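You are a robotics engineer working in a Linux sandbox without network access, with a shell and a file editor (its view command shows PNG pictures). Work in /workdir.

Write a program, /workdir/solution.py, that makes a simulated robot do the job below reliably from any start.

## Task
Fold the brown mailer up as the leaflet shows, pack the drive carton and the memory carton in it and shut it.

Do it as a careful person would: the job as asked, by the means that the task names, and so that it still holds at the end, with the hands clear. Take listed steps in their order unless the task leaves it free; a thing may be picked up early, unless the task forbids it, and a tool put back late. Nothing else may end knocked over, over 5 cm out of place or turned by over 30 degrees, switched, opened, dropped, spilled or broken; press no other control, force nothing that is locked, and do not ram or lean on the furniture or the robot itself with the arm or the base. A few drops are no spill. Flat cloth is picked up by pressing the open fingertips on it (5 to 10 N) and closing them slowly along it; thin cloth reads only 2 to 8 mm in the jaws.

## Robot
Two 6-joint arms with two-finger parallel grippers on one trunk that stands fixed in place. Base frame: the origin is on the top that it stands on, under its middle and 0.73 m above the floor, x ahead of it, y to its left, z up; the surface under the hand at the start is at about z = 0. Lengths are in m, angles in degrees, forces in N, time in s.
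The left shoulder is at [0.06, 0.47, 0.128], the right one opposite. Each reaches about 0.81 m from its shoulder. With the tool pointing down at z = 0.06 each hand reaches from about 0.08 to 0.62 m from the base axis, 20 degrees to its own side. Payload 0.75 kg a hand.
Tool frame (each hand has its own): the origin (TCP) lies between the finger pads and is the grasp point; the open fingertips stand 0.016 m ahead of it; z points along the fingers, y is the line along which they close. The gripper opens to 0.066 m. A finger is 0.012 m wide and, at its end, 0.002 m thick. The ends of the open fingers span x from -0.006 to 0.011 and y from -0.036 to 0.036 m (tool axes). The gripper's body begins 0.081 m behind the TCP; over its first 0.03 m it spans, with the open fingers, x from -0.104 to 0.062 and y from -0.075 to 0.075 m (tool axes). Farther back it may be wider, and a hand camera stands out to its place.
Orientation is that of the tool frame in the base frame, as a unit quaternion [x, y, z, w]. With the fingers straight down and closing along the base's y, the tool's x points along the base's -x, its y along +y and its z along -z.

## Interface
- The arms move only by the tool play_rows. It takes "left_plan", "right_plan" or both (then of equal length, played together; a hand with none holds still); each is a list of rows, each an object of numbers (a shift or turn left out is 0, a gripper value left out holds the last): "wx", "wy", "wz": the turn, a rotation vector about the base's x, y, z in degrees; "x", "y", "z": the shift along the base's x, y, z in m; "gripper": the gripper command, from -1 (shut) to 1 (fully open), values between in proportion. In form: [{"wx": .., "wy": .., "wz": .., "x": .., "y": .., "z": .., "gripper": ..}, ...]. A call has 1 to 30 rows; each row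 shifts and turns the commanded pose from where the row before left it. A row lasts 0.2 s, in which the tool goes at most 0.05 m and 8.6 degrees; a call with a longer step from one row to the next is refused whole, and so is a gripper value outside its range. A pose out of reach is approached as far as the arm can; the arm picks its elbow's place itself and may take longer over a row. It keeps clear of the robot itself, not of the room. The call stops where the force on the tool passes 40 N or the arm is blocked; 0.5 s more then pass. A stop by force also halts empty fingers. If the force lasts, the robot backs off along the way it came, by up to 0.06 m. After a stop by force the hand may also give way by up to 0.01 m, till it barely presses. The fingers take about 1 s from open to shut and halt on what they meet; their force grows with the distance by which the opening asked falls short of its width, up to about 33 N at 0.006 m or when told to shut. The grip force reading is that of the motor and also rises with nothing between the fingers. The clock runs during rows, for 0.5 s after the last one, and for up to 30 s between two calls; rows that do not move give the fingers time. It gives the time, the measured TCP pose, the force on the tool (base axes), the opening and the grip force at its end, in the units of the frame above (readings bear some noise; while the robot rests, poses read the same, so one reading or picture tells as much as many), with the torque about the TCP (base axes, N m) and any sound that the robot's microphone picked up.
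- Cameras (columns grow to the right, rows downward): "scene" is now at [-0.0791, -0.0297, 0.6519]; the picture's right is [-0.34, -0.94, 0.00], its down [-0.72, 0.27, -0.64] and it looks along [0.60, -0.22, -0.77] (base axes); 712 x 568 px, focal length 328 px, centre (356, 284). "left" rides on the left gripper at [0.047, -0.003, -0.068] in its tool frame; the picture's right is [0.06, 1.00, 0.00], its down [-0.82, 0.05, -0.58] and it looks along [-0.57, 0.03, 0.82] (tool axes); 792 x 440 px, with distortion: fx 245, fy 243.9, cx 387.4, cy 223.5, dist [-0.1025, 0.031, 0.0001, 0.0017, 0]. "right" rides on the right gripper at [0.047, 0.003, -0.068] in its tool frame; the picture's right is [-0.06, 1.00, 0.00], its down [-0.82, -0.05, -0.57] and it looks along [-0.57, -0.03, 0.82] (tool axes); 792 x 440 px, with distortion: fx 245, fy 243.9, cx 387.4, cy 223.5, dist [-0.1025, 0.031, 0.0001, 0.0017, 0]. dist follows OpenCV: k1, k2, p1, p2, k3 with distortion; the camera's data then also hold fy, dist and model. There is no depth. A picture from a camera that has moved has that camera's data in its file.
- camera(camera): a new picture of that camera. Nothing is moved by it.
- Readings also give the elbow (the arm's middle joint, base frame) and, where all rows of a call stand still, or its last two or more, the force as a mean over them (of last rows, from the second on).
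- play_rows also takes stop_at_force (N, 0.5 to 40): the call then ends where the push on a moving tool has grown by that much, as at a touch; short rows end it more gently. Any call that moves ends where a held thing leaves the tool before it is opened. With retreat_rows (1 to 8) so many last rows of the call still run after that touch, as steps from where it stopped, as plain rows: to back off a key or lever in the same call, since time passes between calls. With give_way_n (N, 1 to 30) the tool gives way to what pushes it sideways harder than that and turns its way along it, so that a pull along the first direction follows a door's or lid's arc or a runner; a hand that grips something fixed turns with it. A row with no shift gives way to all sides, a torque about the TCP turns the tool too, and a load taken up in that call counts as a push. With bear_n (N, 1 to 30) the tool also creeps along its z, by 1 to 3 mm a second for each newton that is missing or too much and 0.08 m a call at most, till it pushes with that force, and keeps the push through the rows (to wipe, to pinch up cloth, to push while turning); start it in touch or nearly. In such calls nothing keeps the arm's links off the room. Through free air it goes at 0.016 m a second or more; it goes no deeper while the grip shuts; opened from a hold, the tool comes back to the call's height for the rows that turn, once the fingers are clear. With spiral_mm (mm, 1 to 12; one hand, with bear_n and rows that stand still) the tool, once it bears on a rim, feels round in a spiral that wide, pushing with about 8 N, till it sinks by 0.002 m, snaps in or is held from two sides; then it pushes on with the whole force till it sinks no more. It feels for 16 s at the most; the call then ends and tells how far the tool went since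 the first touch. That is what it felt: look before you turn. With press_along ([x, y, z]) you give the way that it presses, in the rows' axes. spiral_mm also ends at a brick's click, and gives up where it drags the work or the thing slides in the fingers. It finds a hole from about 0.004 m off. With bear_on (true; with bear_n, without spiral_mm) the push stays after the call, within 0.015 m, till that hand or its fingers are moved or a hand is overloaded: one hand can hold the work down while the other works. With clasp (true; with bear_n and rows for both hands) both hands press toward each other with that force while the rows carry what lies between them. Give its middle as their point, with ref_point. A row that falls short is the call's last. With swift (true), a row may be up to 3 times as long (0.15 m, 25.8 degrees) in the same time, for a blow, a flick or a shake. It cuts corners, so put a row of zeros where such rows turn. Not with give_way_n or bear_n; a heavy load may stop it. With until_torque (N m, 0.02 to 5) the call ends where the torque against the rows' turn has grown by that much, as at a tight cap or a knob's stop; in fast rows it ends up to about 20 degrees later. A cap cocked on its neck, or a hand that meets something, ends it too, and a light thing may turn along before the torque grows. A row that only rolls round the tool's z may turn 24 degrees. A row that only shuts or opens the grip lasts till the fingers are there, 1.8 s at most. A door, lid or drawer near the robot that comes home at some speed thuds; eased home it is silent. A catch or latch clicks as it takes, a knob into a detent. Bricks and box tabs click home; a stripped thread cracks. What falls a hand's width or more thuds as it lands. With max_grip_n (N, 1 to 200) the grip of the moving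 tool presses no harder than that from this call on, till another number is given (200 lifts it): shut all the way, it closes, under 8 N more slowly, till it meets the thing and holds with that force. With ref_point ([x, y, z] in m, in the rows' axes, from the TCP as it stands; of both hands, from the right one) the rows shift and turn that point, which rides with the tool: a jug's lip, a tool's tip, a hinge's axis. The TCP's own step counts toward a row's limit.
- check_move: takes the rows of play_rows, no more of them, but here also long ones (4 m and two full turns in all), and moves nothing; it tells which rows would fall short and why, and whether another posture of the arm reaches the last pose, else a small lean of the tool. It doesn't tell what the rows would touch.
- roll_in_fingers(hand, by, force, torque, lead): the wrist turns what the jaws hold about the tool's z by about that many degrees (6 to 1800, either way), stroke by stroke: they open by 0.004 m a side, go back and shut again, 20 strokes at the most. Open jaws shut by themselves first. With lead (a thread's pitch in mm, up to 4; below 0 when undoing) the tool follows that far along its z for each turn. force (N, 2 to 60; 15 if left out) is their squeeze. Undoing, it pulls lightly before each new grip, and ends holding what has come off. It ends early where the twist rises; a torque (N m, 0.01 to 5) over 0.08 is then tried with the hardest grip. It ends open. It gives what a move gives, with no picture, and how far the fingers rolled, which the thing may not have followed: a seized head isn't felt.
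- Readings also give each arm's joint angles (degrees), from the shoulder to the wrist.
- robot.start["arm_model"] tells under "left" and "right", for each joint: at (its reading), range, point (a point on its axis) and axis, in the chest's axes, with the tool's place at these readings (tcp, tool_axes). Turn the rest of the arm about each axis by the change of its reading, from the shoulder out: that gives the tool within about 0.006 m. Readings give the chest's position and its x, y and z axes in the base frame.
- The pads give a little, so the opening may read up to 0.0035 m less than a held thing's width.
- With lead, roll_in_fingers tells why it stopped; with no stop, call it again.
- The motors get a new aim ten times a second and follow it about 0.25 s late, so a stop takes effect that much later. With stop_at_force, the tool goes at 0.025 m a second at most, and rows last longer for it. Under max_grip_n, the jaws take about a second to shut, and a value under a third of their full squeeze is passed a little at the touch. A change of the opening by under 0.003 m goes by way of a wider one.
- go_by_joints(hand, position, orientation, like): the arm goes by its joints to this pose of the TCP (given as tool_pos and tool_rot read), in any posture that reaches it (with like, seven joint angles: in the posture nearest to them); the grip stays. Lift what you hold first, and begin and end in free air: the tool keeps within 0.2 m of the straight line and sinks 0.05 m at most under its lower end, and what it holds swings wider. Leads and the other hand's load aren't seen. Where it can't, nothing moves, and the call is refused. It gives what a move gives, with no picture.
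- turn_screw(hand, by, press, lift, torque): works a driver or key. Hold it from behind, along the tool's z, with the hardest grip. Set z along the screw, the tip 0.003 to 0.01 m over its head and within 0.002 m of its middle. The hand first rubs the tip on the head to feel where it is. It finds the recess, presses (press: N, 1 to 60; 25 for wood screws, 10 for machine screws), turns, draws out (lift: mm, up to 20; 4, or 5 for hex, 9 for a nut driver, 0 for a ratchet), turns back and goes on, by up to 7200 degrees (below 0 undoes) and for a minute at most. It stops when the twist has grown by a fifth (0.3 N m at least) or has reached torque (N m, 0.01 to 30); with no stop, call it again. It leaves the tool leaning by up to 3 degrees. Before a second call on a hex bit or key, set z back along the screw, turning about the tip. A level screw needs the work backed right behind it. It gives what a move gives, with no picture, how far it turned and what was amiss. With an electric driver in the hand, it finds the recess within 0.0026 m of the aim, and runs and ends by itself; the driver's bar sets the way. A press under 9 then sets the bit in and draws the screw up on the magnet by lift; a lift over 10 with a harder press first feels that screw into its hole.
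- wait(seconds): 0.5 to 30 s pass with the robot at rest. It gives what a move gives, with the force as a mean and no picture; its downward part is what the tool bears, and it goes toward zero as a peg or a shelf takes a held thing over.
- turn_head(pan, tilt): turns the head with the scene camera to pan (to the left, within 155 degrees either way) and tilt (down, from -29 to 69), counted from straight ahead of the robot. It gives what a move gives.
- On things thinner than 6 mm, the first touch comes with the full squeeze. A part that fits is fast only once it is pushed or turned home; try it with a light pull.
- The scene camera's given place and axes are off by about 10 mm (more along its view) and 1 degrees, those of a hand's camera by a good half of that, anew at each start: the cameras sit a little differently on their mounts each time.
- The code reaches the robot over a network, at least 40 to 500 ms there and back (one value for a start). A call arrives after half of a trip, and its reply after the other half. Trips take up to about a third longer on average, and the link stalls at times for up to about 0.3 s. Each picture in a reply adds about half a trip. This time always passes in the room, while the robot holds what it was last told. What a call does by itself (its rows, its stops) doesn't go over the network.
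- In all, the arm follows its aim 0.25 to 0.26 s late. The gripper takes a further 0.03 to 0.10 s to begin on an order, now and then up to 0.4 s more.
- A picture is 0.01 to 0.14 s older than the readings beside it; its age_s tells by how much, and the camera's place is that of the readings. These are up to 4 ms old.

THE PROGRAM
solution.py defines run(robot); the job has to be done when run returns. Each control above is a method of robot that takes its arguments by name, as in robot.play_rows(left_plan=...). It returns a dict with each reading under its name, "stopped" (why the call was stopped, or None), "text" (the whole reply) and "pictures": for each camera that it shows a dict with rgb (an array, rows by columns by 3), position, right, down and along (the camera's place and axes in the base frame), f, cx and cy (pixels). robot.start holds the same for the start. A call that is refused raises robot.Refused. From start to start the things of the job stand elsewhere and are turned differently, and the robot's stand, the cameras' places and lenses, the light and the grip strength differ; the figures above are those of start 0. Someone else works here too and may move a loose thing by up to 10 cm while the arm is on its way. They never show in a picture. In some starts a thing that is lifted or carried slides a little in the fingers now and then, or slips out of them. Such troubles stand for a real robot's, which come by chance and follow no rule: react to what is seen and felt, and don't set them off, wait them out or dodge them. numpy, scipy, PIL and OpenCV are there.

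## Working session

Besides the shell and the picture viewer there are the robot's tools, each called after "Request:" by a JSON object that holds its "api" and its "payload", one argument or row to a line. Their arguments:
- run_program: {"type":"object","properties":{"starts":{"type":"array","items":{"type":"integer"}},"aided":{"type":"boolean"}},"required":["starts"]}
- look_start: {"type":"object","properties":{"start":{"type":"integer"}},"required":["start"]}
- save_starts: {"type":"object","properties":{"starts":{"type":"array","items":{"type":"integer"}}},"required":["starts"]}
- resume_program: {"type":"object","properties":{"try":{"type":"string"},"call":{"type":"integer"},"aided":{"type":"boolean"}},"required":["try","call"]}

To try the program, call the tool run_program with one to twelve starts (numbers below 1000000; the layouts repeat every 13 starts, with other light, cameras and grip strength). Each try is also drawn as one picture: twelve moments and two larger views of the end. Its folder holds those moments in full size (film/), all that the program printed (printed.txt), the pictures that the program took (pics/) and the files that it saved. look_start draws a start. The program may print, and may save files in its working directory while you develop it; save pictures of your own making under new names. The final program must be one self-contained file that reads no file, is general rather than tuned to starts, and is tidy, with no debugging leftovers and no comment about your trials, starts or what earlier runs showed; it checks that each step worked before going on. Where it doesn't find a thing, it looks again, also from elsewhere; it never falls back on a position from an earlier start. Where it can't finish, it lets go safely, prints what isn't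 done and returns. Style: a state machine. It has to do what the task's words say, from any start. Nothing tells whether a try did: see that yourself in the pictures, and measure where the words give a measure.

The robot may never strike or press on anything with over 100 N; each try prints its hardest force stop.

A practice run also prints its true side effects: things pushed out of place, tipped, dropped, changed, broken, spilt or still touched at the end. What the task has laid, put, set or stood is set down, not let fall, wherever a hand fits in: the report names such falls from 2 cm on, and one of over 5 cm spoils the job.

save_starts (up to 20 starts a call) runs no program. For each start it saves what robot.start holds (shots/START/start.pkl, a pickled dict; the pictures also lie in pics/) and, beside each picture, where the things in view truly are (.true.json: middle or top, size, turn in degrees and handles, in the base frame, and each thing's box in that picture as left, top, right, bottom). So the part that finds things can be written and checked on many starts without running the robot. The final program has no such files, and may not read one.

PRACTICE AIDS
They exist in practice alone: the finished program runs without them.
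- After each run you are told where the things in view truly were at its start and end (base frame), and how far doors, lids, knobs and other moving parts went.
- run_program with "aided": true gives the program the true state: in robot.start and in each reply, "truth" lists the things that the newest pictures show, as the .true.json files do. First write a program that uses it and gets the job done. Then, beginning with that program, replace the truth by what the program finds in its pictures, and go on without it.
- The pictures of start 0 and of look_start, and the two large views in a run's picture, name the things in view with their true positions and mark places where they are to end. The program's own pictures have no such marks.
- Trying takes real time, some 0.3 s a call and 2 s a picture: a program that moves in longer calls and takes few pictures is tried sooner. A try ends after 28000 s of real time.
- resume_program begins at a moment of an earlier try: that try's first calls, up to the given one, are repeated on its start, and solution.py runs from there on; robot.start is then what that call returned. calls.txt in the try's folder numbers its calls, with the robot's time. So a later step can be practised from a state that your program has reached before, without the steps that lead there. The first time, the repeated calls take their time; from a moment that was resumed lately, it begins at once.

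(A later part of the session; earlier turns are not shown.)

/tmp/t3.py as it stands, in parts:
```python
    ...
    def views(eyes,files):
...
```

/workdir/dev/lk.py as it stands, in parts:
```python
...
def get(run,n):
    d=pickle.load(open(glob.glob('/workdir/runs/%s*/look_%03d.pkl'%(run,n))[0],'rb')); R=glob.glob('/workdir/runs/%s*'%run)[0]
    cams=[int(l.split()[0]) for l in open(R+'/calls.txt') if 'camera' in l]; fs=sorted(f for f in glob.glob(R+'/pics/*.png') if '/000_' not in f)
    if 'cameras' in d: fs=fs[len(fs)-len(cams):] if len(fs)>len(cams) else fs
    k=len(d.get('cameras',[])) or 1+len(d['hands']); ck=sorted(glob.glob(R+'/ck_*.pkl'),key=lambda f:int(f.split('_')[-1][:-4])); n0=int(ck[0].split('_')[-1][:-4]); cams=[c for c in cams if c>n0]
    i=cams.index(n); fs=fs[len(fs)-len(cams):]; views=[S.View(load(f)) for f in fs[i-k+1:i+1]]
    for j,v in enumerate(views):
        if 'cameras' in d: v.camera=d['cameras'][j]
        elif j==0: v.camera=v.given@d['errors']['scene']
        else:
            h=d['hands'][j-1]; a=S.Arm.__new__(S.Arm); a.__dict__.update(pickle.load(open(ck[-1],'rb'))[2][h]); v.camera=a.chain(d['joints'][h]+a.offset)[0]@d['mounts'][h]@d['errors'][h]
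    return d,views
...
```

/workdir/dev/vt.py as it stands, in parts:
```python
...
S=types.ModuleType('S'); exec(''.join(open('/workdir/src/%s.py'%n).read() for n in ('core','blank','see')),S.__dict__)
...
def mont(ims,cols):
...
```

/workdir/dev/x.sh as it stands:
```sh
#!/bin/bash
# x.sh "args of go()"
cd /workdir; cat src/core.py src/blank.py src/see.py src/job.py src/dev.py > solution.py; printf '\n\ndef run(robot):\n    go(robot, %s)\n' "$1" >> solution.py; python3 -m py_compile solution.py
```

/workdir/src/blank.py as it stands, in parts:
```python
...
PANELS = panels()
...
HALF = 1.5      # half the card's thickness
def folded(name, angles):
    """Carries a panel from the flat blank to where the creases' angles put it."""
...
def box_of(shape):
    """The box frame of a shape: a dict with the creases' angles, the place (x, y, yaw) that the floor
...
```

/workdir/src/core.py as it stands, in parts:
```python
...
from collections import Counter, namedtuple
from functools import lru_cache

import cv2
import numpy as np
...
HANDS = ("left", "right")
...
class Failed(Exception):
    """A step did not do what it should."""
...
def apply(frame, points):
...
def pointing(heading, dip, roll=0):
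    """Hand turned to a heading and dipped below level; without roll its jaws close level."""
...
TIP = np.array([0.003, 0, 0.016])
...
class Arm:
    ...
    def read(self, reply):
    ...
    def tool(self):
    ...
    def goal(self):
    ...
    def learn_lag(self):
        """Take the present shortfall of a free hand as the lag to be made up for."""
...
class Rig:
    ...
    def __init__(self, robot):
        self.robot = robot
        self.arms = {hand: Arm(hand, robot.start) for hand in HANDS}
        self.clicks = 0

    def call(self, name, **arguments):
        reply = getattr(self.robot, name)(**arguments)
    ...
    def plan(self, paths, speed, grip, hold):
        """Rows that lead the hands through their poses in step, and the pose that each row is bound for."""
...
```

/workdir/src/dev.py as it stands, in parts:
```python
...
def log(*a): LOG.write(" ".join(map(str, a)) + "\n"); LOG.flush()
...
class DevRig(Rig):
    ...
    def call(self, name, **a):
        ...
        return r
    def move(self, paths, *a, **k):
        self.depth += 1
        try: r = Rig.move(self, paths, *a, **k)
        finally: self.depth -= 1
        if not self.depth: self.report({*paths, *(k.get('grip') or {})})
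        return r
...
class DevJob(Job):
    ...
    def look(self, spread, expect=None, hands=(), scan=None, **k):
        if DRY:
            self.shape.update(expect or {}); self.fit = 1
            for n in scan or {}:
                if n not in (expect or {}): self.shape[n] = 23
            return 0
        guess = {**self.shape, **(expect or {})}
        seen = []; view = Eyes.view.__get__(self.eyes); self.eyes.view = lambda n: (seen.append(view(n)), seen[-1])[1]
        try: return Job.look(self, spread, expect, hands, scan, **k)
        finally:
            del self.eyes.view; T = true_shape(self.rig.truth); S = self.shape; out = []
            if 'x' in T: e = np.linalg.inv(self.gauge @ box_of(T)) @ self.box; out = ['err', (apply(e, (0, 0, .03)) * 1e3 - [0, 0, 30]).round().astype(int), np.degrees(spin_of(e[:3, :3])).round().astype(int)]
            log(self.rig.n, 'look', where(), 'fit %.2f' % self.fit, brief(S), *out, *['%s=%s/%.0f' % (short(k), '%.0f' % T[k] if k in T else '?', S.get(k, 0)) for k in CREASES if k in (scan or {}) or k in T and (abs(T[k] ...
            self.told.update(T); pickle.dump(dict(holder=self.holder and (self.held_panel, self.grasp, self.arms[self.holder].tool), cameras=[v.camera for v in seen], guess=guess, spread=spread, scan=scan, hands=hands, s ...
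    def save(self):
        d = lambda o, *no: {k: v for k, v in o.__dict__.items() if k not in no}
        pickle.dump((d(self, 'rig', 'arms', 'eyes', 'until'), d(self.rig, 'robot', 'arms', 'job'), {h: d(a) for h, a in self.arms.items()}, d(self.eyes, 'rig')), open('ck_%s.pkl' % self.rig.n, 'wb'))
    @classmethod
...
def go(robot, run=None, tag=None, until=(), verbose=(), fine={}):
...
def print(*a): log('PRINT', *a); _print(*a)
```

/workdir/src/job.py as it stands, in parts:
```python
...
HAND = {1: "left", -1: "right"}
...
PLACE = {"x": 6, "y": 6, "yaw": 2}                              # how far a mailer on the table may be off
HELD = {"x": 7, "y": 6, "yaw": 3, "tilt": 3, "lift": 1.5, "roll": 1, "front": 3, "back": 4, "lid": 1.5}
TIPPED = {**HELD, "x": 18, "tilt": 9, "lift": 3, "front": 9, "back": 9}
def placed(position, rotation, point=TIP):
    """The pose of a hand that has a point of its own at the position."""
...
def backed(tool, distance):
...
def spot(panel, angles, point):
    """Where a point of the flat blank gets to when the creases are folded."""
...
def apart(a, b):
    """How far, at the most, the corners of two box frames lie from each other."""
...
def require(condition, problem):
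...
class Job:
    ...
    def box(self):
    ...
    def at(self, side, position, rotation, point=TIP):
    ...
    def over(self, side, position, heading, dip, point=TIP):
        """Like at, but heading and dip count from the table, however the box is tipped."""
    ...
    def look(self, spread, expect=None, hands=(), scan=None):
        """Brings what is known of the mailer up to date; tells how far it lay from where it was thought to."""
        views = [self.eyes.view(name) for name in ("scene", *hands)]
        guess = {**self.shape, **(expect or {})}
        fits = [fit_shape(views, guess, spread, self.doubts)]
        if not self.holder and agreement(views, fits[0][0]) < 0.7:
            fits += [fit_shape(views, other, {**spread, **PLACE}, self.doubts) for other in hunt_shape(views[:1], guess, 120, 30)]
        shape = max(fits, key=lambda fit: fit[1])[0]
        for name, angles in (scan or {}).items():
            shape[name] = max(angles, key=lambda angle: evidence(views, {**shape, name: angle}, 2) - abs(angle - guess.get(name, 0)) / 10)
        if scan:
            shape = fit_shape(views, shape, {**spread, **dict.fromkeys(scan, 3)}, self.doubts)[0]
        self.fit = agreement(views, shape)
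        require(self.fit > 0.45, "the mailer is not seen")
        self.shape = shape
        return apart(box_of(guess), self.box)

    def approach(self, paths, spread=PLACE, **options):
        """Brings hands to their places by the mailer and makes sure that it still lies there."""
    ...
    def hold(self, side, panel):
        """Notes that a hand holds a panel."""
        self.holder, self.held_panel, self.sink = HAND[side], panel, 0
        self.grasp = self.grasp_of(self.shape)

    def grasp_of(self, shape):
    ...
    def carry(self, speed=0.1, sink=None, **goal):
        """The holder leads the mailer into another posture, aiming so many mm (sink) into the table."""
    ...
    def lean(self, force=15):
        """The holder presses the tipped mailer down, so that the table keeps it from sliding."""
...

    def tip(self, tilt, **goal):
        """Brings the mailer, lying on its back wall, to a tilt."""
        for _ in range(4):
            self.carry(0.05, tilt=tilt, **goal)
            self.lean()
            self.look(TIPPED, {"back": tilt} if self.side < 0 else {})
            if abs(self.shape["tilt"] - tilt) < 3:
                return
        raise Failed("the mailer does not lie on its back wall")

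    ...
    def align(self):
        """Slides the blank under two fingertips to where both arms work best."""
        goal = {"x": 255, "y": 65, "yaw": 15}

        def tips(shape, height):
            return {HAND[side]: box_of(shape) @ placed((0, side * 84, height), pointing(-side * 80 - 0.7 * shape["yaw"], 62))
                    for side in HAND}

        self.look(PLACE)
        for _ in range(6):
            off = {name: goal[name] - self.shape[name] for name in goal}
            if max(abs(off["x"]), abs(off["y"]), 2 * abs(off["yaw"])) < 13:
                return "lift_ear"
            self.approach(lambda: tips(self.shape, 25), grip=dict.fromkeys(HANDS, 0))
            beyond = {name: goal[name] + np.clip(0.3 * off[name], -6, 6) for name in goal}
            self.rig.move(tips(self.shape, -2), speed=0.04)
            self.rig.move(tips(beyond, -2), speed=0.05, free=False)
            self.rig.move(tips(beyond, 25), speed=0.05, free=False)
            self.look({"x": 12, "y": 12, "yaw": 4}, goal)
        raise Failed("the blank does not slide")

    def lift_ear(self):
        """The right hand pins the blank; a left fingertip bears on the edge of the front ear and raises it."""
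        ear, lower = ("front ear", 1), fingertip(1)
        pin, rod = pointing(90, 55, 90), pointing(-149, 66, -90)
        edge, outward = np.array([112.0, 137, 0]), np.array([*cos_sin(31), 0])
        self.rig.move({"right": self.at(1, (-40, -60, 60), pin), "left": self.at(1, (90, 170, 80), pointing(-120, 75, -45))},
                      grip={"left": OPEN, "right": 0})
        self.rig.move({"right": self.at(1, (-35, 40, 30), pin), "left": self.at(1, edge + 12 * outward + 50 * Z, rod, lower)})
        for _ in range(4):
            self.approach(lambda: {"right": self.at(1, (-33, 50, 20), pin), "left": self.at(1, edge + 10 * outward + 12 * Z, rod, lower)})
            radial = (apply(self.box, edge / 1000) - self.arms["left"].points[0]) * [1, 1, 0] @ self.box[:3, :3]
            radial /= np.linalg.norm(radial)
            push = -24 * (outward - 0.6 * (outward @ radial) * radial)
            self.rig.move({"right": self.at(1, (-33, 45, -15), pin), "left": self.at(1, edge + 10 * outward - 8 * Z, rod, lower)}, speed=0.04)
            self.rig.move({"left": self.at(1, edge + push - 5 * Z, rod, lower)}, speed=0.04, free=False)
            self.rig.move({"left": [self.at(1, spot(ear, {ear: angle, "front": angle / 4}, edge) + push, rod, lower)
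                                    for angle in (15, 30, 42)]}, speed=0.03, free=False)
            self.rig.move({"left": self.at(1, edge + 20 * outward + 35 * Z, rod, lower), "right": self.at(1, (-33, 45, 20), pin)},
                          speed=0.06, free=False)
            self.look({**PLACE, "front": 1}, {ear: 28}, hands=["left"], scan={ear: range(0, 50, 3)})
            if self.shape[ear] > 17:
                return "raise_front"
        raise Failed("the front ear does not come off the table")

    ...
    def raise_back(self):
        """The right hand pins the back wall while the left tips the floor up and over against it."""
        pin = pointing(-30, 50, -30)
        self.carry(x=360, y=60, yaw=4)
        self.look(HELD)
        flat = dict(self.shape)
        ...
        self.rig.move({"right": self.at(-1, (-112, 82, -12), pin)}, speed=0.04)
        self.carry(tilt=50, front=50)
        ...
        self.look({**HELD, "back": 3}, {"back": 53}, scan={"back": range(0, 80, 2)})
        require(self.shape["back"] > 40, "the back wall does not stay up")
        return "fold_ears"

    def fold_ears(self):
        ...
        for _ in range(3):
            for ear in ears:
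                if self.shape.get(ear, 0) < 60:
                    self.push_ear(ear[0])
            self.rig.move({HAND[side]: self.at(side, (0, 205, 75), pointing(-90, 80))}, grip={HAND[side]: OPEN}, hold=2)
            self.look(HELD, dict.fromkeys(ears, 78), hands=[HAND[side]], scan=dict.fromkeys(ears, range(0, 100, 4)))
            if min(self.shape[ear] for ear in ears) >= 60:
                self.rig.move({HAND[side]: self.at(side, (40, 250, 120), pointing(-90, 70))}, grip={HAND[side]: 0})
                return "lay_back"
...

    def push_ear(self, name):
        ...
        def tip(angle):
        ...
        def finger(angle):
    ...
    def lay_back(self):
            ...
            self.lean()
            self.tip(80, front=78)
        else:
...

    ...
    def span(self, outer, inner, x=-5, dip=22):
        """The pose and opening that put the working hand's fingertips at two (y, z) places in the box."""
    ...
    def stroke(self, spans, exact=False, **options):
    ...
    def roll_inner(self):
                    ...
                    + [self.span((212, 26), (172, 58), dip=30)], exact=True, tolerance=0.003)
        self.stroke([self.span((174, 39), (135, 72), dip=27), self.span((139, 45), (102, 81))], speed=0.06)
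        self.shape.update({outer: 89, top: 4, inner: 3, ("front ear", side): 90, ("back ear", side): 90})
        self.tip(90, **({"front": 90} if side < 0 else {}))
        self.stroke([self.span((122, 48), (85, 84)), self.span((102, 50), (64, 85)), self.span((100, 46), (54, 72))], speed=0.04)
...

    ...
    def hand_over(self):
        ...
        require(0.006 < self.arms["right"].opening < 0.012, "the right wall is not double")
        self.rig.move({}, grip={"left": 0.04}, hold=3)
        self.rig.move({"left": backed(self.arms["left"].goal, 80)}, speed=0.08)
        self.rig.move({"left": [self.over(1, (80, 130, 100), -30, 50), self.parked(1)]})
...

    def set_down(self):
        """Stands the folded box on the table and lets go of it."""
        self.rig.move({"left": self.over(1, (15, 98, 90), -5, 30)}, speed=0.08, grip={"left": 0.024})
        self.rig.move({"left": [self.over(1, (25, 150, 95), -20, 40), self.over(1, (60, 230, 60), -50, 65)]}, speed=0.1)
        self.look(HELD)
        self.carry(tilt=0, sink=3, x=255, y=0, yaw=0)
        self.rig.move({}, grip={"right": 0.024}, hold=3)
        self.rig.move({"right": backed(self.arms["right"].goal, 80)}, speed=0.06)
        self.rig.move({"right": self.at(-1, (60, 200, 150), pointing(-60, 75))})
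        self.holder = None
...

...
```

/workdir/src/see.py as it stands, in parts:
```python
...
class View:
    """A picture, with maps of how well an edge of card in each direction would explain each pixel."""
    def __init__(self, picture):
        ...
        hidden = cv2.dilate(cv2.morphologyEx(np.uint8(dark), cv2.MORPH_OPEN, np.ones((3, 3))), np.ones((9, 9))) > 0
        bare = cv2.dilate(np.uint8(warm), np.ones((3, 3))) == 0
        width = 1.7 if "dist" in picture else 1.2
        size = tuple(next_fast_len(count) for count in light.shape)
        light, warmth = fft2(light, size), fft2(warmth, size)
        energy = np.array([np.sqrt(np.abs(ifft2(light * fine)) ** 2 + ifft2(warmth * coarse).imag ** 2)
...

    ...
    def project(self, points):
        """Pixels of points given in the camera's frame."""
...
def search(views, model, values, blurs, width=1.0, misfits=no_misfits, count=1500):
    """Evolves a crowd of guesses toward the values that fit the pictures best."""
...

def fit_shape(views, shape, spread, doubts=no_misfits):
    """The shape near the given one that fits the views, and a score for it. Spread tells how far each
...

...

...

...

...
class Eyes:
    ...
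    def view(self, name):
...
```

View /workdir/pics/a.png

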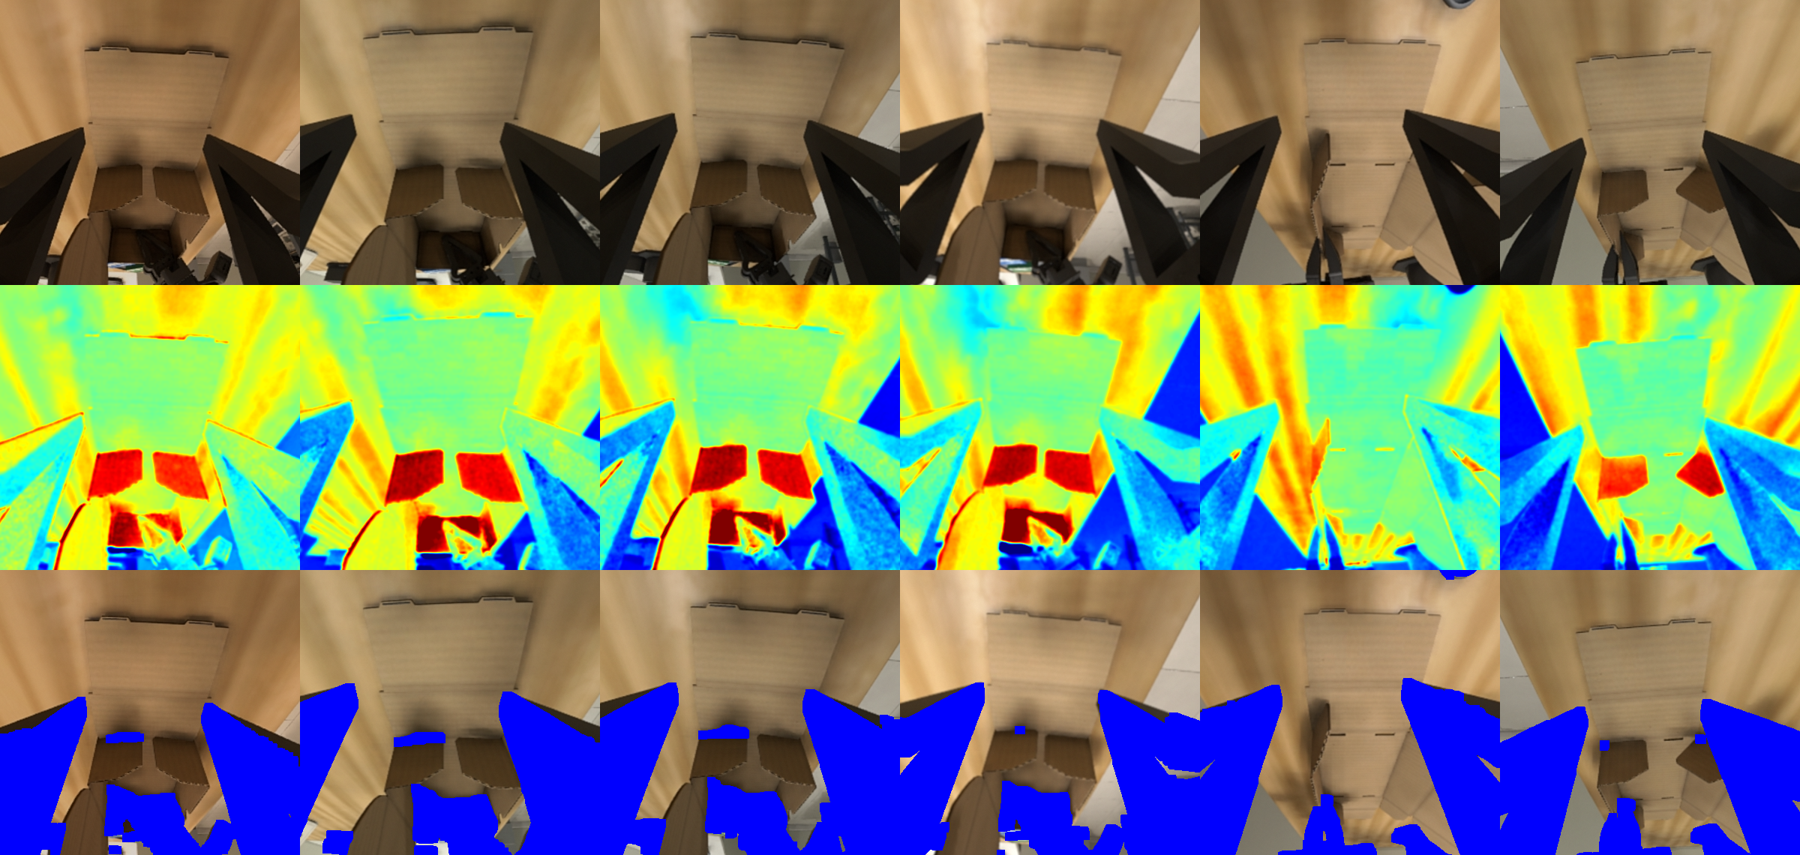

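```bash
cd /workdir && python3 - <<'E'
s=open('src/see.py').read()
s=s.replace('''        bare = cv2.dilate(np.uint8(warm), np.ones((3, 3))) == 0
''','''        bare = cv2.dilate(np.uint8(warm), np.ones((3, 3))) == 0
        lit = warm & (soft_light > np.median(light[warm]) - 0.3)
        self.brown = ~lit & (soft_warmth > np.median(soft_warmth[lit]) + 0.08)      # the card's outer face
''')
s=s.replace('''def fit_shape(views''','''def brown_cover(view, shape, name):
    """How many more pixels within a panel's outline have the colour of the card's outer face than not."""
    corners = np.array([(x, y, HALF) for x, y in PANELS[name][3]]) / 1000
    pixels = view.project(apply(np.linalg.inv(view.camera) @ box_of(shape) @ folded(name, shape), corners))
    within = cv2.fillPoly(np.zeros(view.brown.shape, np.uint8), [np.int32(pixels.round())], 1) > 0
    return 2 * view.brown[within].sum() - within.sum()


def fit_shape(views''')
open('src/see.py','w').write(s)
E
cat > dev/ears.py <<'E'
import sys; sys.path.insert(0,'/workdir/dev')
from lk import *
ims=[]
for R in sorted(sum([glob.glob('/workdir/runs/%s*'%a) for a in sys.argv[1:]],[])):
    for l in open(R+'/log.txt'):
        if ' look fold_ears' not in l: continue
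        n=int(l.split()[0]); d,views=get(R.split('/')[-1]+'/../'+R.split('/')[-1],n); v=views[1]; out=[]; side=1 if d['hands'][0]=='left' else -1
        for ear in (('front ear',side),('back ear',side)):
            sc={a:S.brown_cover(v,{**d['shape'],ear:a},ear) for a in range(0,140,4)}; a=max(sc,key=sc.get)
            out.append('%s/%d (%d vs %d)'%('%.0f'%d['true'][ear] if ear in d['true'] else '?',a,max(s for a,s in sc.items() if a>=64),max(s for a,s in sc.items() if a<=48)))
        print(R[-11:],n,side,*out); c=v.rgb.copy(); c[v.brown]=(255,0,0); ims.append(c[100:400:2,200:600:2])
mont(ims,9)
E
sed -i "s#glob.glob('/workdir/runs/%s\*/look_%03d.pkl'%(run,n))\[0\]#sorted(glob.glob('/workdir/runs/%s*/look_%03d.pkl'%(run,n)))[0]#; s#R=glob.glob('/workdir/runs/%s\*'%run)\[0\]#R=sorted(glob.glob('/workdir/runs/%s*'%run))[0]#" dev/lk.py; python3 dev/ears.py 084 085 086
```

```text
/084_start0 91 -1 23/24 (-1265 vs 839) -2/44 (-1822 vs -246)
/084_start0 103 -1 129/128 (2458 vs 247) 85/88 (1892 vs -19)
/084_start0 162 1 ?/84 (3231 vs 979) ?/80 (3389 vs 1345)
/084_start1 105 -1 87/80 (2882 vs 1169) 79/80 (1596 vs 22)
/084_start1 159 1 ?/80 (3071 vs 1071) ?/76 (3253 vs 1426)
/084_start4 101 -1 87/88 (3710 vs 1359) 80/84 (3337 vs 383)
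/084_start6 110 -1 91/88 (3097 vs 1070) 80/80 (1957 vs 49)
/084_start8 100 -1 85/92 (2691 vs 845) 78/80 (1661 vs -14)
085_start10 101 -1 91/92 (2841 vs 932) 80/80 (1242 vs -87)
085_start12 88 -1 88/84 (3103 vs 1132) 78/80 (1338 vs -35)
085_start12 145 1 ?/80 (3680 vs 1108) 79/76 (3896 vs 1555)
/085_start3 114 -1 85/84 (2644 vs 847) 80/80 (290 vs -105)
/085_start3 166 1 ?/76 (3920 vs 1454) ?/76 (3923 vs 1865)
/085_start3 173 1 ?/76 (3868 vs 1572) ?/76 (3545 vs 1632)
/085_start3 180 1 ?/76 (4009 vs 1663) ?/80 (3776 vs 1587)
/085_start5 94 -1 130/128 (2929 vs 630) 77/76 (2032 vs -41)
/085_start5 150 1 ?/84 (3485 vs 1035) ?/84 (3745 vs 1491)
/085_start7 117 -1 89/88 (2747 vs 1104) 79/76 (839 vs -30)
/085_start7 174 1 ?/76 (3053 vs 1068) 78/72 (3389 vs 1826)
/085_start7 181 1 59/60 (2320 vs 1548) ?/76 (3179 vs 1397)
/085_start7 188 1 59/60 (2406 vs 1472) ?/80 (3367 vs 1332)
/085_start9 92 -1 88/84 (3407 vs 1108) 80/80 (1526 vs -69)
/085_start9 144 1 ?/76 (3125 vs 1165) ?/76 (3634 vs 1788)
/085_start9 151 1 ?/60 (2260 vs 1580) ?/80 (3468 vs 1454)
/085_start9 158 1 ?/76 (3169 vs 1172) ?/84 (3494 vs 1350)
/086_start1 103 -1 87/88 (2738 vs 1182) 78/76 (1478 vs 18)
/086_start1 185 1 ?/84 (3078 vs 996) 84/80 (3325 vs 1394)
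086_start10 122 -1 88/92 (2855 vs 968) 79/80 (1274 vs -97)
086_start10 198 1 ?/84 (3205 vs 922) ?/80 (3382 vs 1332)
/086_start4 106 -1 133/132 (2726 vs 355) 78/80 (2789 vs 286)
/086_start4 184 1 ?/92 (2737 vs 378) 80/76 (3048 vs 1307)
/086_start5 88 -1 91/88 (3097 vs 1010) 69/72 (707 vs -170)
/086_start5 173 1 ?/76 (3207 vs 1125) 86/84 (3685 vs 1403)
```

View /workdir/pics/a.png

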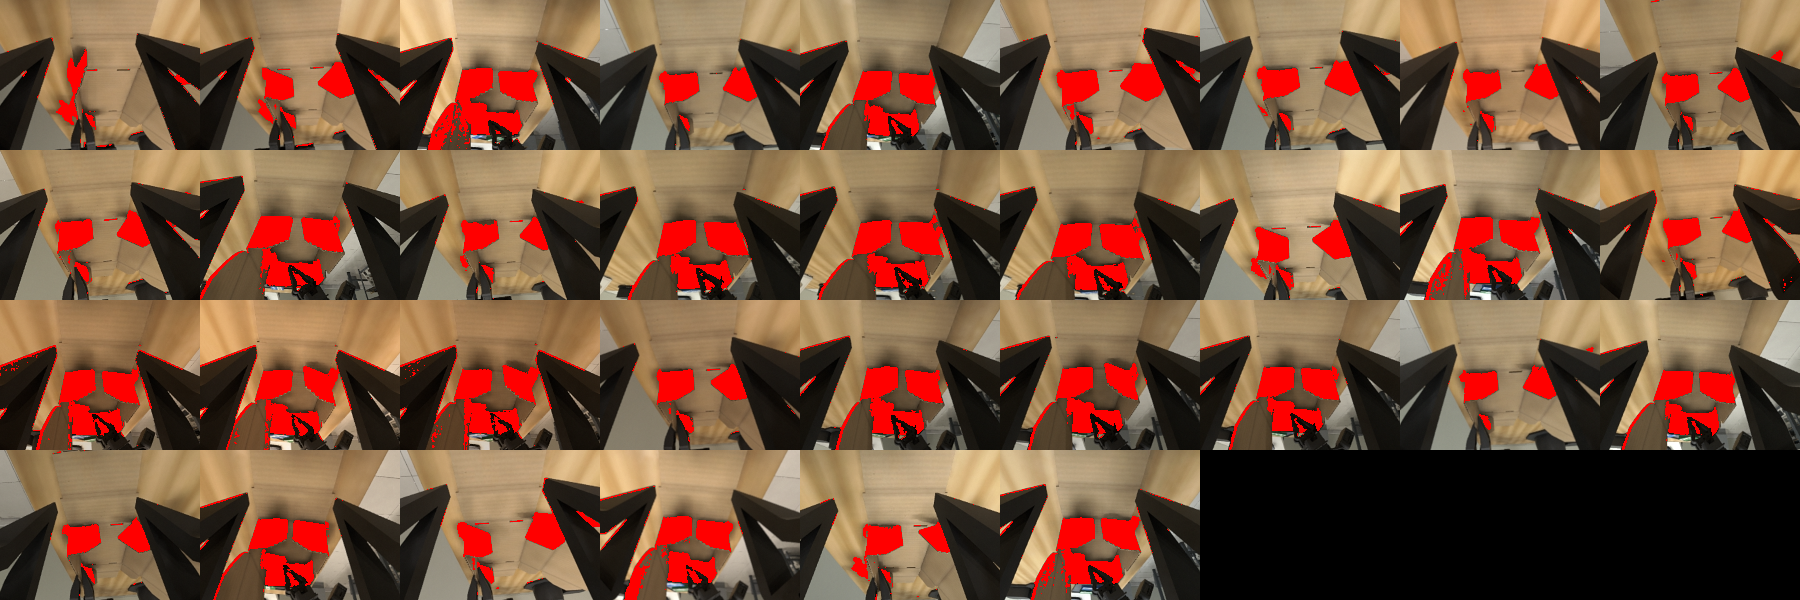

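```bash
cd /workdir
python3 - <<'E'
s=open('src/see.py').read()
s=s.replace("    return 2 * view.brown[within].sum() - within.sum()\n","    return view.brown[within].sum() - (~view.brown & ~view.hidden)[within].sum()\n")
open('src/see.py','w').write(s)

s=open('src/core.py').read()
old=s[s.index('    def move(self'):]
new='''    def move(self, paths, speed=0.15, grip=None, free=True, hold=0, again=4, **options):
        """Leads the hands through their lists of poses. After a stop it goes on more slowly, a few times;
        a hand that meets something at the end of its way stays there."""
        grip = grip or {}
        paths = {hand: list(path) if isinstance(path, list) else [path] for hand, path in paths.items()}
        for hand in paths:
            if free is True or hand in (free or ()):
                self.arms[hand].learn_lag()
        plans, bound = self.plan(paths, speed, grip, hold)
        for first in range(0, len(bound), 30):
            rows = {hand + "_plan": plan[first:first + 30] for hand, plan in plans.items()}
            reply = self.call("play_rows", **rows, **options)
            stopped = reply["stopped"] or ("out of reach" if "out of reach" in reply["text"] else None)
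            if not stopped:
                continue
            waiting = {hand: [arm.goal] for hand, arm in self.arms.items() if hand not in paths}
            for arm in self.arms.values():
                arm.command, arm.aim = arm.reading, arm.joints
            row = re.search(r"row (\\d+)", stopped)
            again -= 2 if "force" in stopped else 1
            if again < 0 or not row:
                raise Failed("a hand does not get where it should: " + stopped.split(" (the readings")[0])
            index = bound[min(first + int(row[1]), len(bound)) - 1]
            paths = {**waiting, **{hand: path[min(index, len(path) - 1):] for hand, path in paths.items()}}
            self.touching = {hand for hand, path in paths.items()
                             if "force" in stopped and hand in stopped and len(path) == 1 and self.miss(hand, path[0]) < 0.016}
            paths = {hand: [self.arms[hand].goal] if hand in self.touching else path for hand, path in paths.items()}
            grip = {hand: value[min(index, len(value) - 1):] if isinstance(value, list) else value for hand, value in grip.items()}
            return self.move(paths, 0.7 * speed, grip, False, hold, again, **options)

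    def miss(self, hand, goal):
        return np.linalg.norm(apply(goal, TIP) - apply(self.arms[hand].tool, TIP))

    def place(self, paths, tolerance=0.0015, **options):
        """Moves free hands, then corrects them until they stand where they should or touch something."""
        self.touching = set()
        self.move(paths, **options)
        goals = {hand: path[-1] if isinstance(path, list) else path for hand, path in paths.items()}
        for _ in range(3):
            goals = {hand: goal for hand, goal in goals.items() if hand not in self.touching and self.miss(hand, goal) > tolerance}
            if goals:
                self.move(goals)
'''
s=s.replace(old,new).replace("        self.clicks = 0\n","        self.clicks = 0\n        self.touching = set()\n")
open('src/core.py','w').write(s)

s=open('src/job.py').read()
def rep(a,b):
    global s
    assert s.count(a)==1,(a,s.count(a)); s=s.replace(a,b)
rep('''        self.shape = shape
        return apart(box_of(guess), self.box)
''','''        self.shape, self.views = shape, views
        self.feel_front()
        return apart(box_of(guess), self.box)

    def feel_front(self):
        """The jaws that hold the front wall tell its angle better than a picture."""
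        if self.holder and self.held_panel == "front":
            x, _, z = self.arms[self.holder].tool[:3, 1] @ self.box[:3, :3]
            self.shape["front"] = np.degrees(np.arctan2(z, x) + np.pi / 2) % 180
''')
rep('''HAND[side], panel, 0
''','''HAND[side], panel, 0
        self.feel_front()
''')
rep('''    def tip(self, tilt, **goal):
        """Brings the mailer, lying on its back wall, to a tilt."""
        for _ in range(4):
            self.carry(0.05, tilt=tilt, **goal)
            self.lean()
            self.look(TIPPED, {"back": tilt} if self.side < 0 else {})
            if abs(self.shape["tilt"] - tilt) < 3:
                return
''','''    def tip(self, **goal):
        """Brings the mailer, lying on its back wall, to a tilt and its front wall to an angle."""
        for _ in range(5):
            self.carry(0.05, **goal)
            self.lean()
            self.look(TIPPED, {"back": goal["tilt"]} if self.side < 0 else {})
            if all(abs(self.shape[name] - goal[name]) < 3 for name in goal):
                return
''')
rep('self.tip(80, front=78)','self.tip(tilt=80, front=79)')
rep('self.tip(90, **({"front": 90} if side < 0 else {}))','self.tip(tilt=90, **({"front": 83} if side < 0 else {}))')
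rep('''        self.stroke([self.span((174, 39), (135, 72), dip=27), self.span((139, 45), (102, 81))], speed=0.06)
''','''        to_come = 91 - self.shape["tilt"]       # each degree of tilt brings the wall a millimetre along the fingers
        self.stroke([self.span((174, 39), (135, 72), dip=27), self.span((139, 45 + to_come), (102, 81 + to_come))], speed=0.06)
''')
rep(s[s.index('        def tips(shape, height):'):s.index('        raise Failed("the blank does not slide")')],'''        def tip(side, shape, height):
            return box_of(shape) @ placed((0, side * 140, height), pointing(-side * 70 - 0.7 * shape["yaw"], 78))

        def pressing(side, shape):
            reach = np.linalg.norm((tip(side, shape, 0)[:3, 3] - self.arms[HAND[side]].points[0])[:2])
            return tip(side, shape, 4 - 50 * reach ** 2)        # an arm is the softer the farther it reaches

        self.look(PLACE)
        for _ in range(7):
            off = {name: goal[name] - self.shape[name] for name in goal}
            if max(abs(off["x"]), abs(off["y"]), 2.5 * abs(off["yaw"])) < 12:
                return "lift_ear"
            self.approach(lambda: {HAND[side]: tip(side, self.shape, 25) for side in HAND}, grip=dict.fromkeys(HANDS, 0))
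            way = [{name: self.shape[name] + share * (off[name] + np.clip(0.3 * off[name], -6, 6)) for name in goal}
                   for share in np.linspace(0, 1, 4)]
            self.rig.move({HAND[side]: pressing(side, way[0]) for side in HAND}, speed=0.03)
            self.rig.move({HAND[side]: [pressing(side, shape) for shape in way[1:]] + [tip(side, way[-1], 25)] for side in HAND},
                          speed=0.05, free=False)
            self.look({"x": 12, "y": 12, "yaw": 4}, goal)
''')
rep('''            for ear in ears:
                if self.shape.get(ear, 0) < 60:
                    self.push_ear(ear[0])
''','''            for ear in dropwhile(lambda ear: self.shape.get(ear, 0) > 66, ears):
                self.push_ear(ear[0])
''')
rep('''hands=[HAND[side]], scan=dict.fromkeys(ears, range(0, 100, 4)))
            if min(self.shape[ear] for ear in ears) >= 60:
''','''hands=[HAND[side]])
            for ear in ears:
                self.shape[ear] = max(range(0, 140, 4), key=lambda angle: brown_cover(self.views[1], {**self.shape, ear: angle}, ear))
            if min(self.shape[ear] for ear in ears) > 66:
''')
rep('require(self.shape["back"] > 40,','require(self.shape["back"] > 34,')
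rep('''        self.rig.move({"left": self.over(1, (15, 98, 90), -5, 30)}, speed=0.08, grip={"left": 0.024})
''','''        self.rig.move({}, grip={"left": 0.055}, hold=2)
        self.look(HELD)
        self.rig.move({"left": [self.over(1, (-5, 95, 35), -5, 28), self.over(1, (15, 95, 90), -5, 30)]}, speed=0.08)
''')
rep('''        self.rig.move({}, grip={"right": 0.024}, hold=3)
        self.rig.move({"right": backed(self.arms["right"].goal, 80)}, speed=0.06)
''','''        self.rig.move({}, grip={"right": 0.055}, hold=3)
        self.rig.move({"right": backed(self.arms["right"].tool, 80)}, speed=0.08)
''')
rep('self.rig.move({}, grip={"left": 0.04}, hold=3)\n        self.rig.move({"left": backed(self.arms["left"].goal, 80)}, speed=0.08)','self.rig.move({}, grip={"left": 0.05}, hold=3)\n        self.rig.move({"left": backed(self.arms["left"].tool, 80)}, speed=0.08)')
open('src/job.py','w').write(s)
s=open('src/core.py').read(); s=s.replace("from functools import lru_cache\n","from functools import lru_cache\nfrom itertools import dropwhile\n"); open('src/core.py','w').write(s)
s=open('src/dev.py').read()
s=s.replace("d(self, 'rig', 'arms', 'eyes', 'until')","d(self, 'rig', 'arms', 'eyes', 'until', 'views')")
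open('src/dev.py','w').write(s)
E
cat dev/dry.py; grep -h "look lift_ear+19" runs/08[456]*/log.txt | sed -E 's/.*\((.*) t0.*l.fe=/\1 /; s/.*\((.*) t0.*/\1 same/' | tr '\n' ';'
```

```text
#!/usr/bin/env python3
"""dry run of solution.py on a perfect robot: reach, wrist singularity, hand clearance"""
import sys,os,pickle,glob,numpy as np
from scipy.spatial.transform import Rotation as Rot
os.makedirs('/tmp/dry',exist_ok=True); os.chdir('/tmp/dry'); sys.path.insert(0,'/workdir')
import solution as S
def hull(op):
    h=op/2
    parts=[]
    for s in (-1,1):
        parts.append(np.array([(x,s*y,z) for z,xs,ys in ((.016,(-.003,.009),(h,h+.002)),(-.06,(-.028,.028),(h,h+.034))) for x in xs for y in ys]))
    box=lambda xs,ys,zs: np.array([(x,y,z) for x in xs for y in ys for z in zs])
    parts+=[box((-.02,.02),(-.075,.075),(-.072,-.108)),box((-.125,-.07),(-.023,.023),(-.08,-.135)),box((.03,.062),(-.012,.012),(-.06,-.09)),box((-.035,.035),(-.035,.035),(-.108,-.26))]
    return parts
def cloud(op):
    u=np.linspace(0,1,5); W=np.array([[a*b*c for a in (1-i,i) for b in (1-j,j) for c in (1-k,k)] for i in u for j in u for k in u])
    return np.concatenate([W@p for p in hull(op)])
from scipy.spatial import cKDTree
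PN=['f-','f+','rail','d405','cam','wrist']
import cv2
G=[(i,(x/1e3,y/1e3,.0015)) for i,p in enumerate(S.PANELS.values()) for x in range(-294,123,5) for y in range(-230,231,5) if cv2.pointPolygonTest(np.float32(p[3]),(x,y),False)>=0]
GP=np.array([g[0] for g in G]); GX=np.array([g[1] for g in G])
class Dry:
    Refused=RuntimeError
    def __init__(s): s.start=pickle.load(open('/workdir/shots/8/start.pkl','rb')); s.rig=None
    def __getattr__(s,n): return lambda **a: dict(text='',stopped=None,pictures={a.get('camera'):None})
def call(self,name,**a):
    self.n+=1
    if name=='play_rows':
        rows={h:a.get(h+'_plan') for h in S.HANDS}; n=max(len(r or []) for r in rows.values()); pitch={}; extra=set(); Fr=S.frames_of(self.job.shape); tree=cKDTree(np.einsum('nij,nj->ni',Fr[GP,:3,:3],GX)+Fr[GP,:3,3]); gap=1; low={}; elb={}
        for h in S.HANDS:
            arm=self.arms[h]
            if not hasattr(arm,'sim'): arm.sim=arm.reading.copy()
        for i in range(n):
            C={}
            for h in S.HANDS:
                arm=self.arms[h]
                if rows[h]:
                    r=rows[h][i]; g=lambda *k: np.array([r.get(x,0.) for x in k])
                    arm.sim=S.pose(arm.sim[:3,3]+g('x','y','z'),S.spin(np.radians(g('wx','wy','wz')))@arm.sim[:3,:3])
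                    if 'gripper' in r: arm.opening=(r['gripper']+1)/2*.066
                    arm.read_joints=arm.solve(arm.sim,arm.read_joints); arm.reading=arm.chain(arm.read_joints)[0]
                    pitch[h]=min(pitch.get(h,999),abs(np.degrees(arm.read_joints[4])))
                q=arm.read_joints; ey=abs(S.apply(S.turn(arm.axes[0],np.degrees(q[0]-arm.zero[0]),arm.points[0])@S.turn(arm.axes[1],np.degrees(q[1]-arm.zero[1]),arm.points[1]),arm.points[2])[1])*1e3
                if rows[h]: elb[h]=max(elb.get(h,0),ey)
                C[h]=S.apply(arm.tool,cloud(arm.opening)); low[h]=min(low.get(h,1),C[h][250:,2].min())
            if self.job.holder: self.arms[self.job.holder].force=np.array([0,0,1.2*self.job.sink])
            for h in S.HANDS:
                if rows[h]:
                    dp=(np.hypot(C[h][:,0],C[h][:,1])-.03).min()
                    if dp<.025: extra.add('%s post'%h)
                    if self.job.state in ('fold_ears','raise_side','roll_inner','press_tabs','pack','fold_wings','fold_flap','shut_lid','grip_front') and h!=self.job.holder or S.where().startswith('park'):
                        d,j=tree.query(C[h][250:]); k=d.argmin()
                        if d[k]<.007: extra.add('%s.%s/%s'%(h[0],PN[2+k//125],S.short(list(S.PANELS)[GP[j[k]]])))
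            d,j=cKDTree(C['left']).query(C['right']); k=d.argmin()
            if d[k]<gap: gap=d[k]; who='L.%s/R.%s row %d/%d'%(PN[j[k]//125],PN[k//125],i,n)
        w=sorted(extra)
        for h in pitch:
            arm=self.arms[h]; q=np.degrees(arm.read_joints); m=np.minimum(q-np.degrees(arm.range[:,0]),np.degrees(arm.range[:,1])-q)
            if elb[h]>497: w.append('%s elbow %.0f'%(h,elb[h]))
            if pitch[h]<14: w.append('%s pitch %.0f'%(h,pitch[h]))
            if m.min()<5 or q[2]>165: w.append('%s limit %s'%(h,q.round()))
            if low[h]<.012: w.append('%s body low %.0f'%(h,low[h]*1e3))
        if gap<float(os.environ.get('GAP',.02)): w.append('gap %.0f %s'%(gap*1e3,who))
        if w: S.log(self.n,'WARN',S.where(),*w)
    return dict(text='',stopped=None,pictures={a.get('camera'):None})
S.DevRig.call=call; S.Arm.FRICTION=S.Arm.FRICTION*0; S.require=lambda c,p:None
LAY=dict(x=331,y=2,yaw=-7.7) if len(sys.argv)<3 else dict(zip(('x','y','yaw'),map(float,sys.argv[2:5])))
S.Eyes.view=lambda s,n: type('V',(),{})(); S.Eyes.register=lambda *a:0; S.Eyes.calibrate=lambda s,v,b:dict(LAY); S.hunt_shape=lambda *a:[dict(LAY)]; S.agreement=lambda *a:1
S.find_carton=lambda v,c,*a: S.on_table(*{'d':(.315,-.391),'m':(.216,-.375)}[c.name[0]],81)
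S.DevJob.save=lambda s:None; S.Job.flap_in_hand=lambda s:100
_l=S.DevJob.load.__func__
def load(cls,*a):
    g=_l(cls,*a)
    for arm in g.arms.values(): arm.command=arm.reading; arm.lag=arm.lag*0; arm.aim=arm.joints
    return g
S.DevJob.load=classmethod(load)
S.run(Dry()); print(open('log.txt').read() if sys.argv[1:2]==['v'] else ''.join(l for l in open('log.txt') if 'WARN' in l or 'PRINT' in l) or 'ok')
265 60 y14.2 20/20;253 60 y8.9 21/23;250 62 y10.5 20/21;242 53 y19.2 -0/-1;234 45 y18.1 2/-2;229 35 y14.9 31/50;257 65 y12.6 0/-1;252 59 y10.8 32/35;256 62 y12.8 21/23;250 55 y12.6 20/18;252 57 y10.2 -0/0;247 54 y9.0 0/-1;242 52 y7.4 6/4;237 46 y4.4 35/32;262 65 y18.4 -0/-1;261 63 y17.3 -0/-1;259 57 y15.9 17/16;261 56 y14.5 33/33;265 62 y15.1 21/23;259 63 y14.1 0/-0;252 59 y13.8 2/1;247 53 y12.0 31/32;254 60 y18.5 18/21;252 59 y8.7 20/22;255 58 y11.5 0/-1;249 51 y10.9 1/1;243 44 y9.0 32/36;252 59 y10.2 20/22;257 63 y15.6 19/22;
```

```bash
cd /workdir && for f in runs/08[456]*/log.txt; do grep -hE "lift_ear\+1[3459]" $f | sed -E 's/  */ /g; s/\[ /[/g; s/^[0-9]* (mv|look) lift_ear\+//; s/fit.*(l.fe=.*)/\1/; s/fit.*/same/; s/ o[0-9.]*//g; s/^13 L\[[^]]*\]/13/; s/R\[[^]]*\] e\[[^]]*\] F/RF/; s/^14 L\[[^]]*\]/14/;s/^15 L\[[^]]*\]/15/' | paste - - - - | sed "s#^#$(echo $f | cut -c8-16 | sed 's/start//') #"; done
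```

```text
4_0/ 13 e[-1 1 10] F[3 3 24] RF[2 2 19]	14 e[23 14 5] F[25 8 11]	15 e[22 8 5] F[13 12 1]	19 l.fe=20/20
4_1/ 13 e[0 1 9] F[-2 9 28] RF[1 2 19]	14 e[24 13 5] F[23 10 13]	15 e[22 7 3] F[11 10 -1]	19 l.fe=21/23
4_4/ 13 e[-1 1 10] F[-2 10 27] RF[2 3 20]	14 e[23 10 6] F[25 4 6]	15 e[20 6 6] F[10 10 -1]	19 l.fe=20/21
4_6/ 13 e[-2 0 9] F[1 4 22] RF[3 2 23]	37 !! lift_ear+14 stopped in row 5 (right hand): the forcen the tool passed its limit at 40 N []	14 e[16 1 6] F[5 20 10]	15 e[4 -1 1] F[1 1 -10]
4_6/ 19 l.fe=-0/-1	13 e[0 0 9] F[-1 5 24] RF[-8 -7 12]	14 e[22 9 6] F[17 16 2]	15 e[4 -1 2] F[1 0 -10]
4_6/ 19 l.fe=2/-2	13 e[1 -1 9] F[3 8 30] RF[2 0 17]	14 e[23 5 5] F[19 14 2]	15 e[7 -3 0] F[4 1 -10]
4_6/ 19 l.fe=31/50			
4_8/ 13 e[0 0 7] F[1 5 28] RF[5 5 20]	14 e[23 11 4] F[25 6 8]	15 e[1 -1 -4] F[-1 1 -10]	19 l.fe=0/-1
4_8/ 13 e[0 0 8] F[4 2 25] RF[2 3 15]	14 e[22 11 4] F[22 10 8]	15 e[10 1 2] F[3 3 -2]	19 l.fe=32/35
5_10 13 e[0 2 9] F[2 3 24] RF[3 4 19]	14 e[21 12 5] F[21 6 2]	15 e[19 6 6] F[10 9 -1]	19 l.fe=21/23
5_12 13 e[0 0 8] F[-1 6 25] RF[1 0 20]	14 e[25 10 5] F[25 8 10]	15 e[23 5 4] F[11 10 -1]	19 l.fe=20/18
5_2/ 13 e[0 1 12] F[4 4 28] RF[0 0 19]	14 e[24 10 9] F[24 5 8]	15 e[1 -1 0] F[1 0 -9]	19 l.fe=-0/0
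5_2/ 13 e[-1 0 12] F[4 2 32] RF[1 1 13]	14 e[20 10 8] F[19 6 12]	15 e[1 1 -3] F[0 -1 -9]	19 l.fe=0/-1
5_2/ 13 e[0 -1 12] F[1 1 29] RF[0 0 13]	14 e[23 12 9] F[21 7 14]	15 e[3 0 -4] F[1 1 -9]	19 l.fe=6/4
5_2/ 13 e[0 -1 13] F[3 2 32] RF[0 1 15]	14 e[22 12 9] F[23 8 12]	15 e[10 2 -1] F[6 2 -8]	19 l.fe=35/32
5_3/ 13 e[-2 1 9] F[5 3 25] RF[4 5 21]	14 e[22 8 6] F[26 3 6]	15 e[0 1 -1] F[0 1 -9]	19 l.fe=-0/-1
5_3/ 13 e[-2 1 9] F[1 5 23] RF[4 3 17]	14 e[21 9 6] F[22 6 6]	15 e[1 -2 0] F[-1 1 -10]	19 l.fe=-0/-1
5_3/ 13 e[-1 1 9] F[-3 10 27] RF[3 2 16]	14 e[21 8 6] F[22 5 10]	15 e[18 4 3] F[11 7 -4]	19 l.fe=17/16
5_3/ 13 e[1 -1 9] F[3 1 27] RF[3 2 16]	14 e[19 8 6] F[19 5 10]	15 e[12 2 0] F[7 3 -9]	19 l.fe=33/33
5_5/ 13 e[0 1 10] F[6 1 27] RF[3 4 23]	14 e[24 14 6] F[27 7 10]	15 e[22 8 6] F[14 10 0]	19 l.fe=21/23
5_7/ 13 e[0 0 7] F[2 6 26] RF[1 2 19]	14 e[22 9 4] F[25 4 8]	15 e[0 -1 -1] F[-1 2 -9]	19 l.fe=0/-0
5_7/ 13 e[0 0 7] F[6 0 24] RF[2 0 16]	14 e[19 9 4] F[22 3 1]	15 e[1 0 -1] F[-1 1 -9]	19 l.fe=2/1
5_7/ 13 e[-1 0 7] F[5 3 26] RF[2 1 16]	14 e[21 10 4] F[24 5 9]	15 e[7 1 -2] F[4 3 -8]	19 l.fe=31/32
5_9/ 13 e[0 2 9] F[7 1 29] RF[1 0 19]	14 e[23 13 5] F[26 12 12]	15 e[19 5 4] F[14 9 0]	19 l.fe=18/21
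6_1/ 13 e[-1 1 9] F[-2 6 25] RF[2 4 19]	14 e[23 14 5] F[23 8 10]	15 e[22 9 3] F[12 9 -3]	19 l.fe=20/22
6_10 13 e[-2 1 9] F[3 4 25] RF[0 1 17]	14 e[21 12 6] F[25 5 5]	15 e[0 0 0] F[0 1 -10]	19 l.fe=0/-1
6_10 13 e[1 2 9] F[-1 4 24] RF[1 2 13]	14 e[20 11 6] F[21 4 9]	15 e[2 1 -2] F[0 1 -8]	19 l.fe=1/1
6_10 13 e[0 1 9] F[1 6 25] RF[1 2 14]	14 e[21 13 5] F[23 8 9]	15 e[13 4 3] F[2 4 -8]	19 l.fe=32/36
6_4/ 13 e[0 0 10] F[6 2 27] RF[2 3 21]	14 e[23 12 6] F[26 6 9]	15 e[21 7 6] F[10 11 -1]	19 l.fe=20/22
6_5/ 13 e[1 2 10] F[4 8 34] RF[1 2 20]	14 e[24 9 7] F[25 8 7]	15 e[21 5 4] F[13 10 -2]	19 l.fe=19/22
```

```bash
cd /workdir && python3 - <<'E'
s=open('src/job.py').read()
def rep(a,b):
    global s
    assert s.count(a)==1,(a,s.count(a)); s=s.replace(a,b)
rep('''spot(ear, {ear: angle, "front": angle / 4}, edge) + push, rod, lower)
                                    for angle in (15, 30, 42)]}''','''spot(ear, {ear: angle, "front": angle / 4}, edge) + share * push, rod, lower)
                                    for angle, share in ((0, 0.6), (15, 0.6), (30, 0.7), (46, 0.9))]}''')
rep('''        for _ in range(4):
            self.approach(lambda: {"right": self.at(1, (-33, 50, 20), pin)''','''        for _ in range(5):
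            self.approach(lambda: {"right": self.at(1, (-33, 50, 20), pin)''')
open('src/job.py','w').write(s)
s=open('src/dev.py').read()
s=s.replace("self.shape.update(expect or {}); self.fit = 1","self.shape.update(expect or {}); self.fit = 1; self.views = [0, 0]")
open('src/dev.py','w').write(s)
s=open('dev/dry.py').read()
s=s.replace("S.DevJob.save=","S.brown_cover=lambda v,s,e:-abs(s[e]-80); S.DevJob.save=")
open('dev/dry.py','w').write(s)
E
dev/x.sh "" && GAP=.015 python3 dev/dry.py | cut -c1-150; dev/x.sh "until=('lift_ear',)"; for l in "221 18 -32" "252 35 38.6" "240 87 3" "237 65 24.6" "349 31 18" "215 14 13"; do python3 dev/dry.py q $l | grep -v survey; done
```

```text
1 WARN survey+2 right elbow 497
3 WARN survey+16 left elbow 501 right elbow 501
9 WARN survey+18 left elbow 501 right elbow 501
31 WARN grip_front+5 l.cam/l.fe
32 WARN grip_front+6 l.cam/l.fe
35 WARN raise_back+7 right body low 10
60 WARN roll_inner+6 right pitch 12
64 WARN roll_inner+15 gap 14 L.d405/R.rail row 4/6
65 WARN roll_inner+17 gap 12 L.d405/R.rail row 0/5
66 WARN roll_inner+18 gap 14 L.d405/R.rail row 7/8
67 WARN seat_tabs+3 gap 14 L.d405/R.rail row 0/5
68 WARN seat_tabs+4 gap 14 L.d405/R.rail row 0/5
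69 WARN seat_tabs+6 gap 3 L.d405/R.wrist row 7/11
70 WARN seat_tabs+8 gap 3 L.d405/R.wrist row 0/8
75 WARN hand_over+7 left elbow 523
78 WARN push_ear+14 l.cam/l.w l.rail/l.w
89 WARN roll_inner+6 left pitch 14
99 WARN seat_tabs+6 gap 10 L.rail/R.rail row 7/10
103 WARN set_down+5 left elbow 502
134 WARN pack+7 right elbow 526
135 WARN pack+7 right elbow 521
136 WARN pack+11 right elbow 501
139 WARN pack+17 right elbow 524
147 WARN fold_wings+5 left elbow 504 right elbow 503
150 WARN fold_wings+13 gap 9 L.d405/R.d405 row 4/23
151 WARN fold_wings+13 gap 14 L.rail/R.rail row 5/17
153 WARN leave_wing+4 left limit [  43.   52.   51.   46.  123. -129.]
163 WARN fold_flap+14 right elbow 497
170 WARN shut_lid+7 r.rail/Lid


10 WARN align+16 left elbow 498


10 WARN align+16 left elbow 499
```

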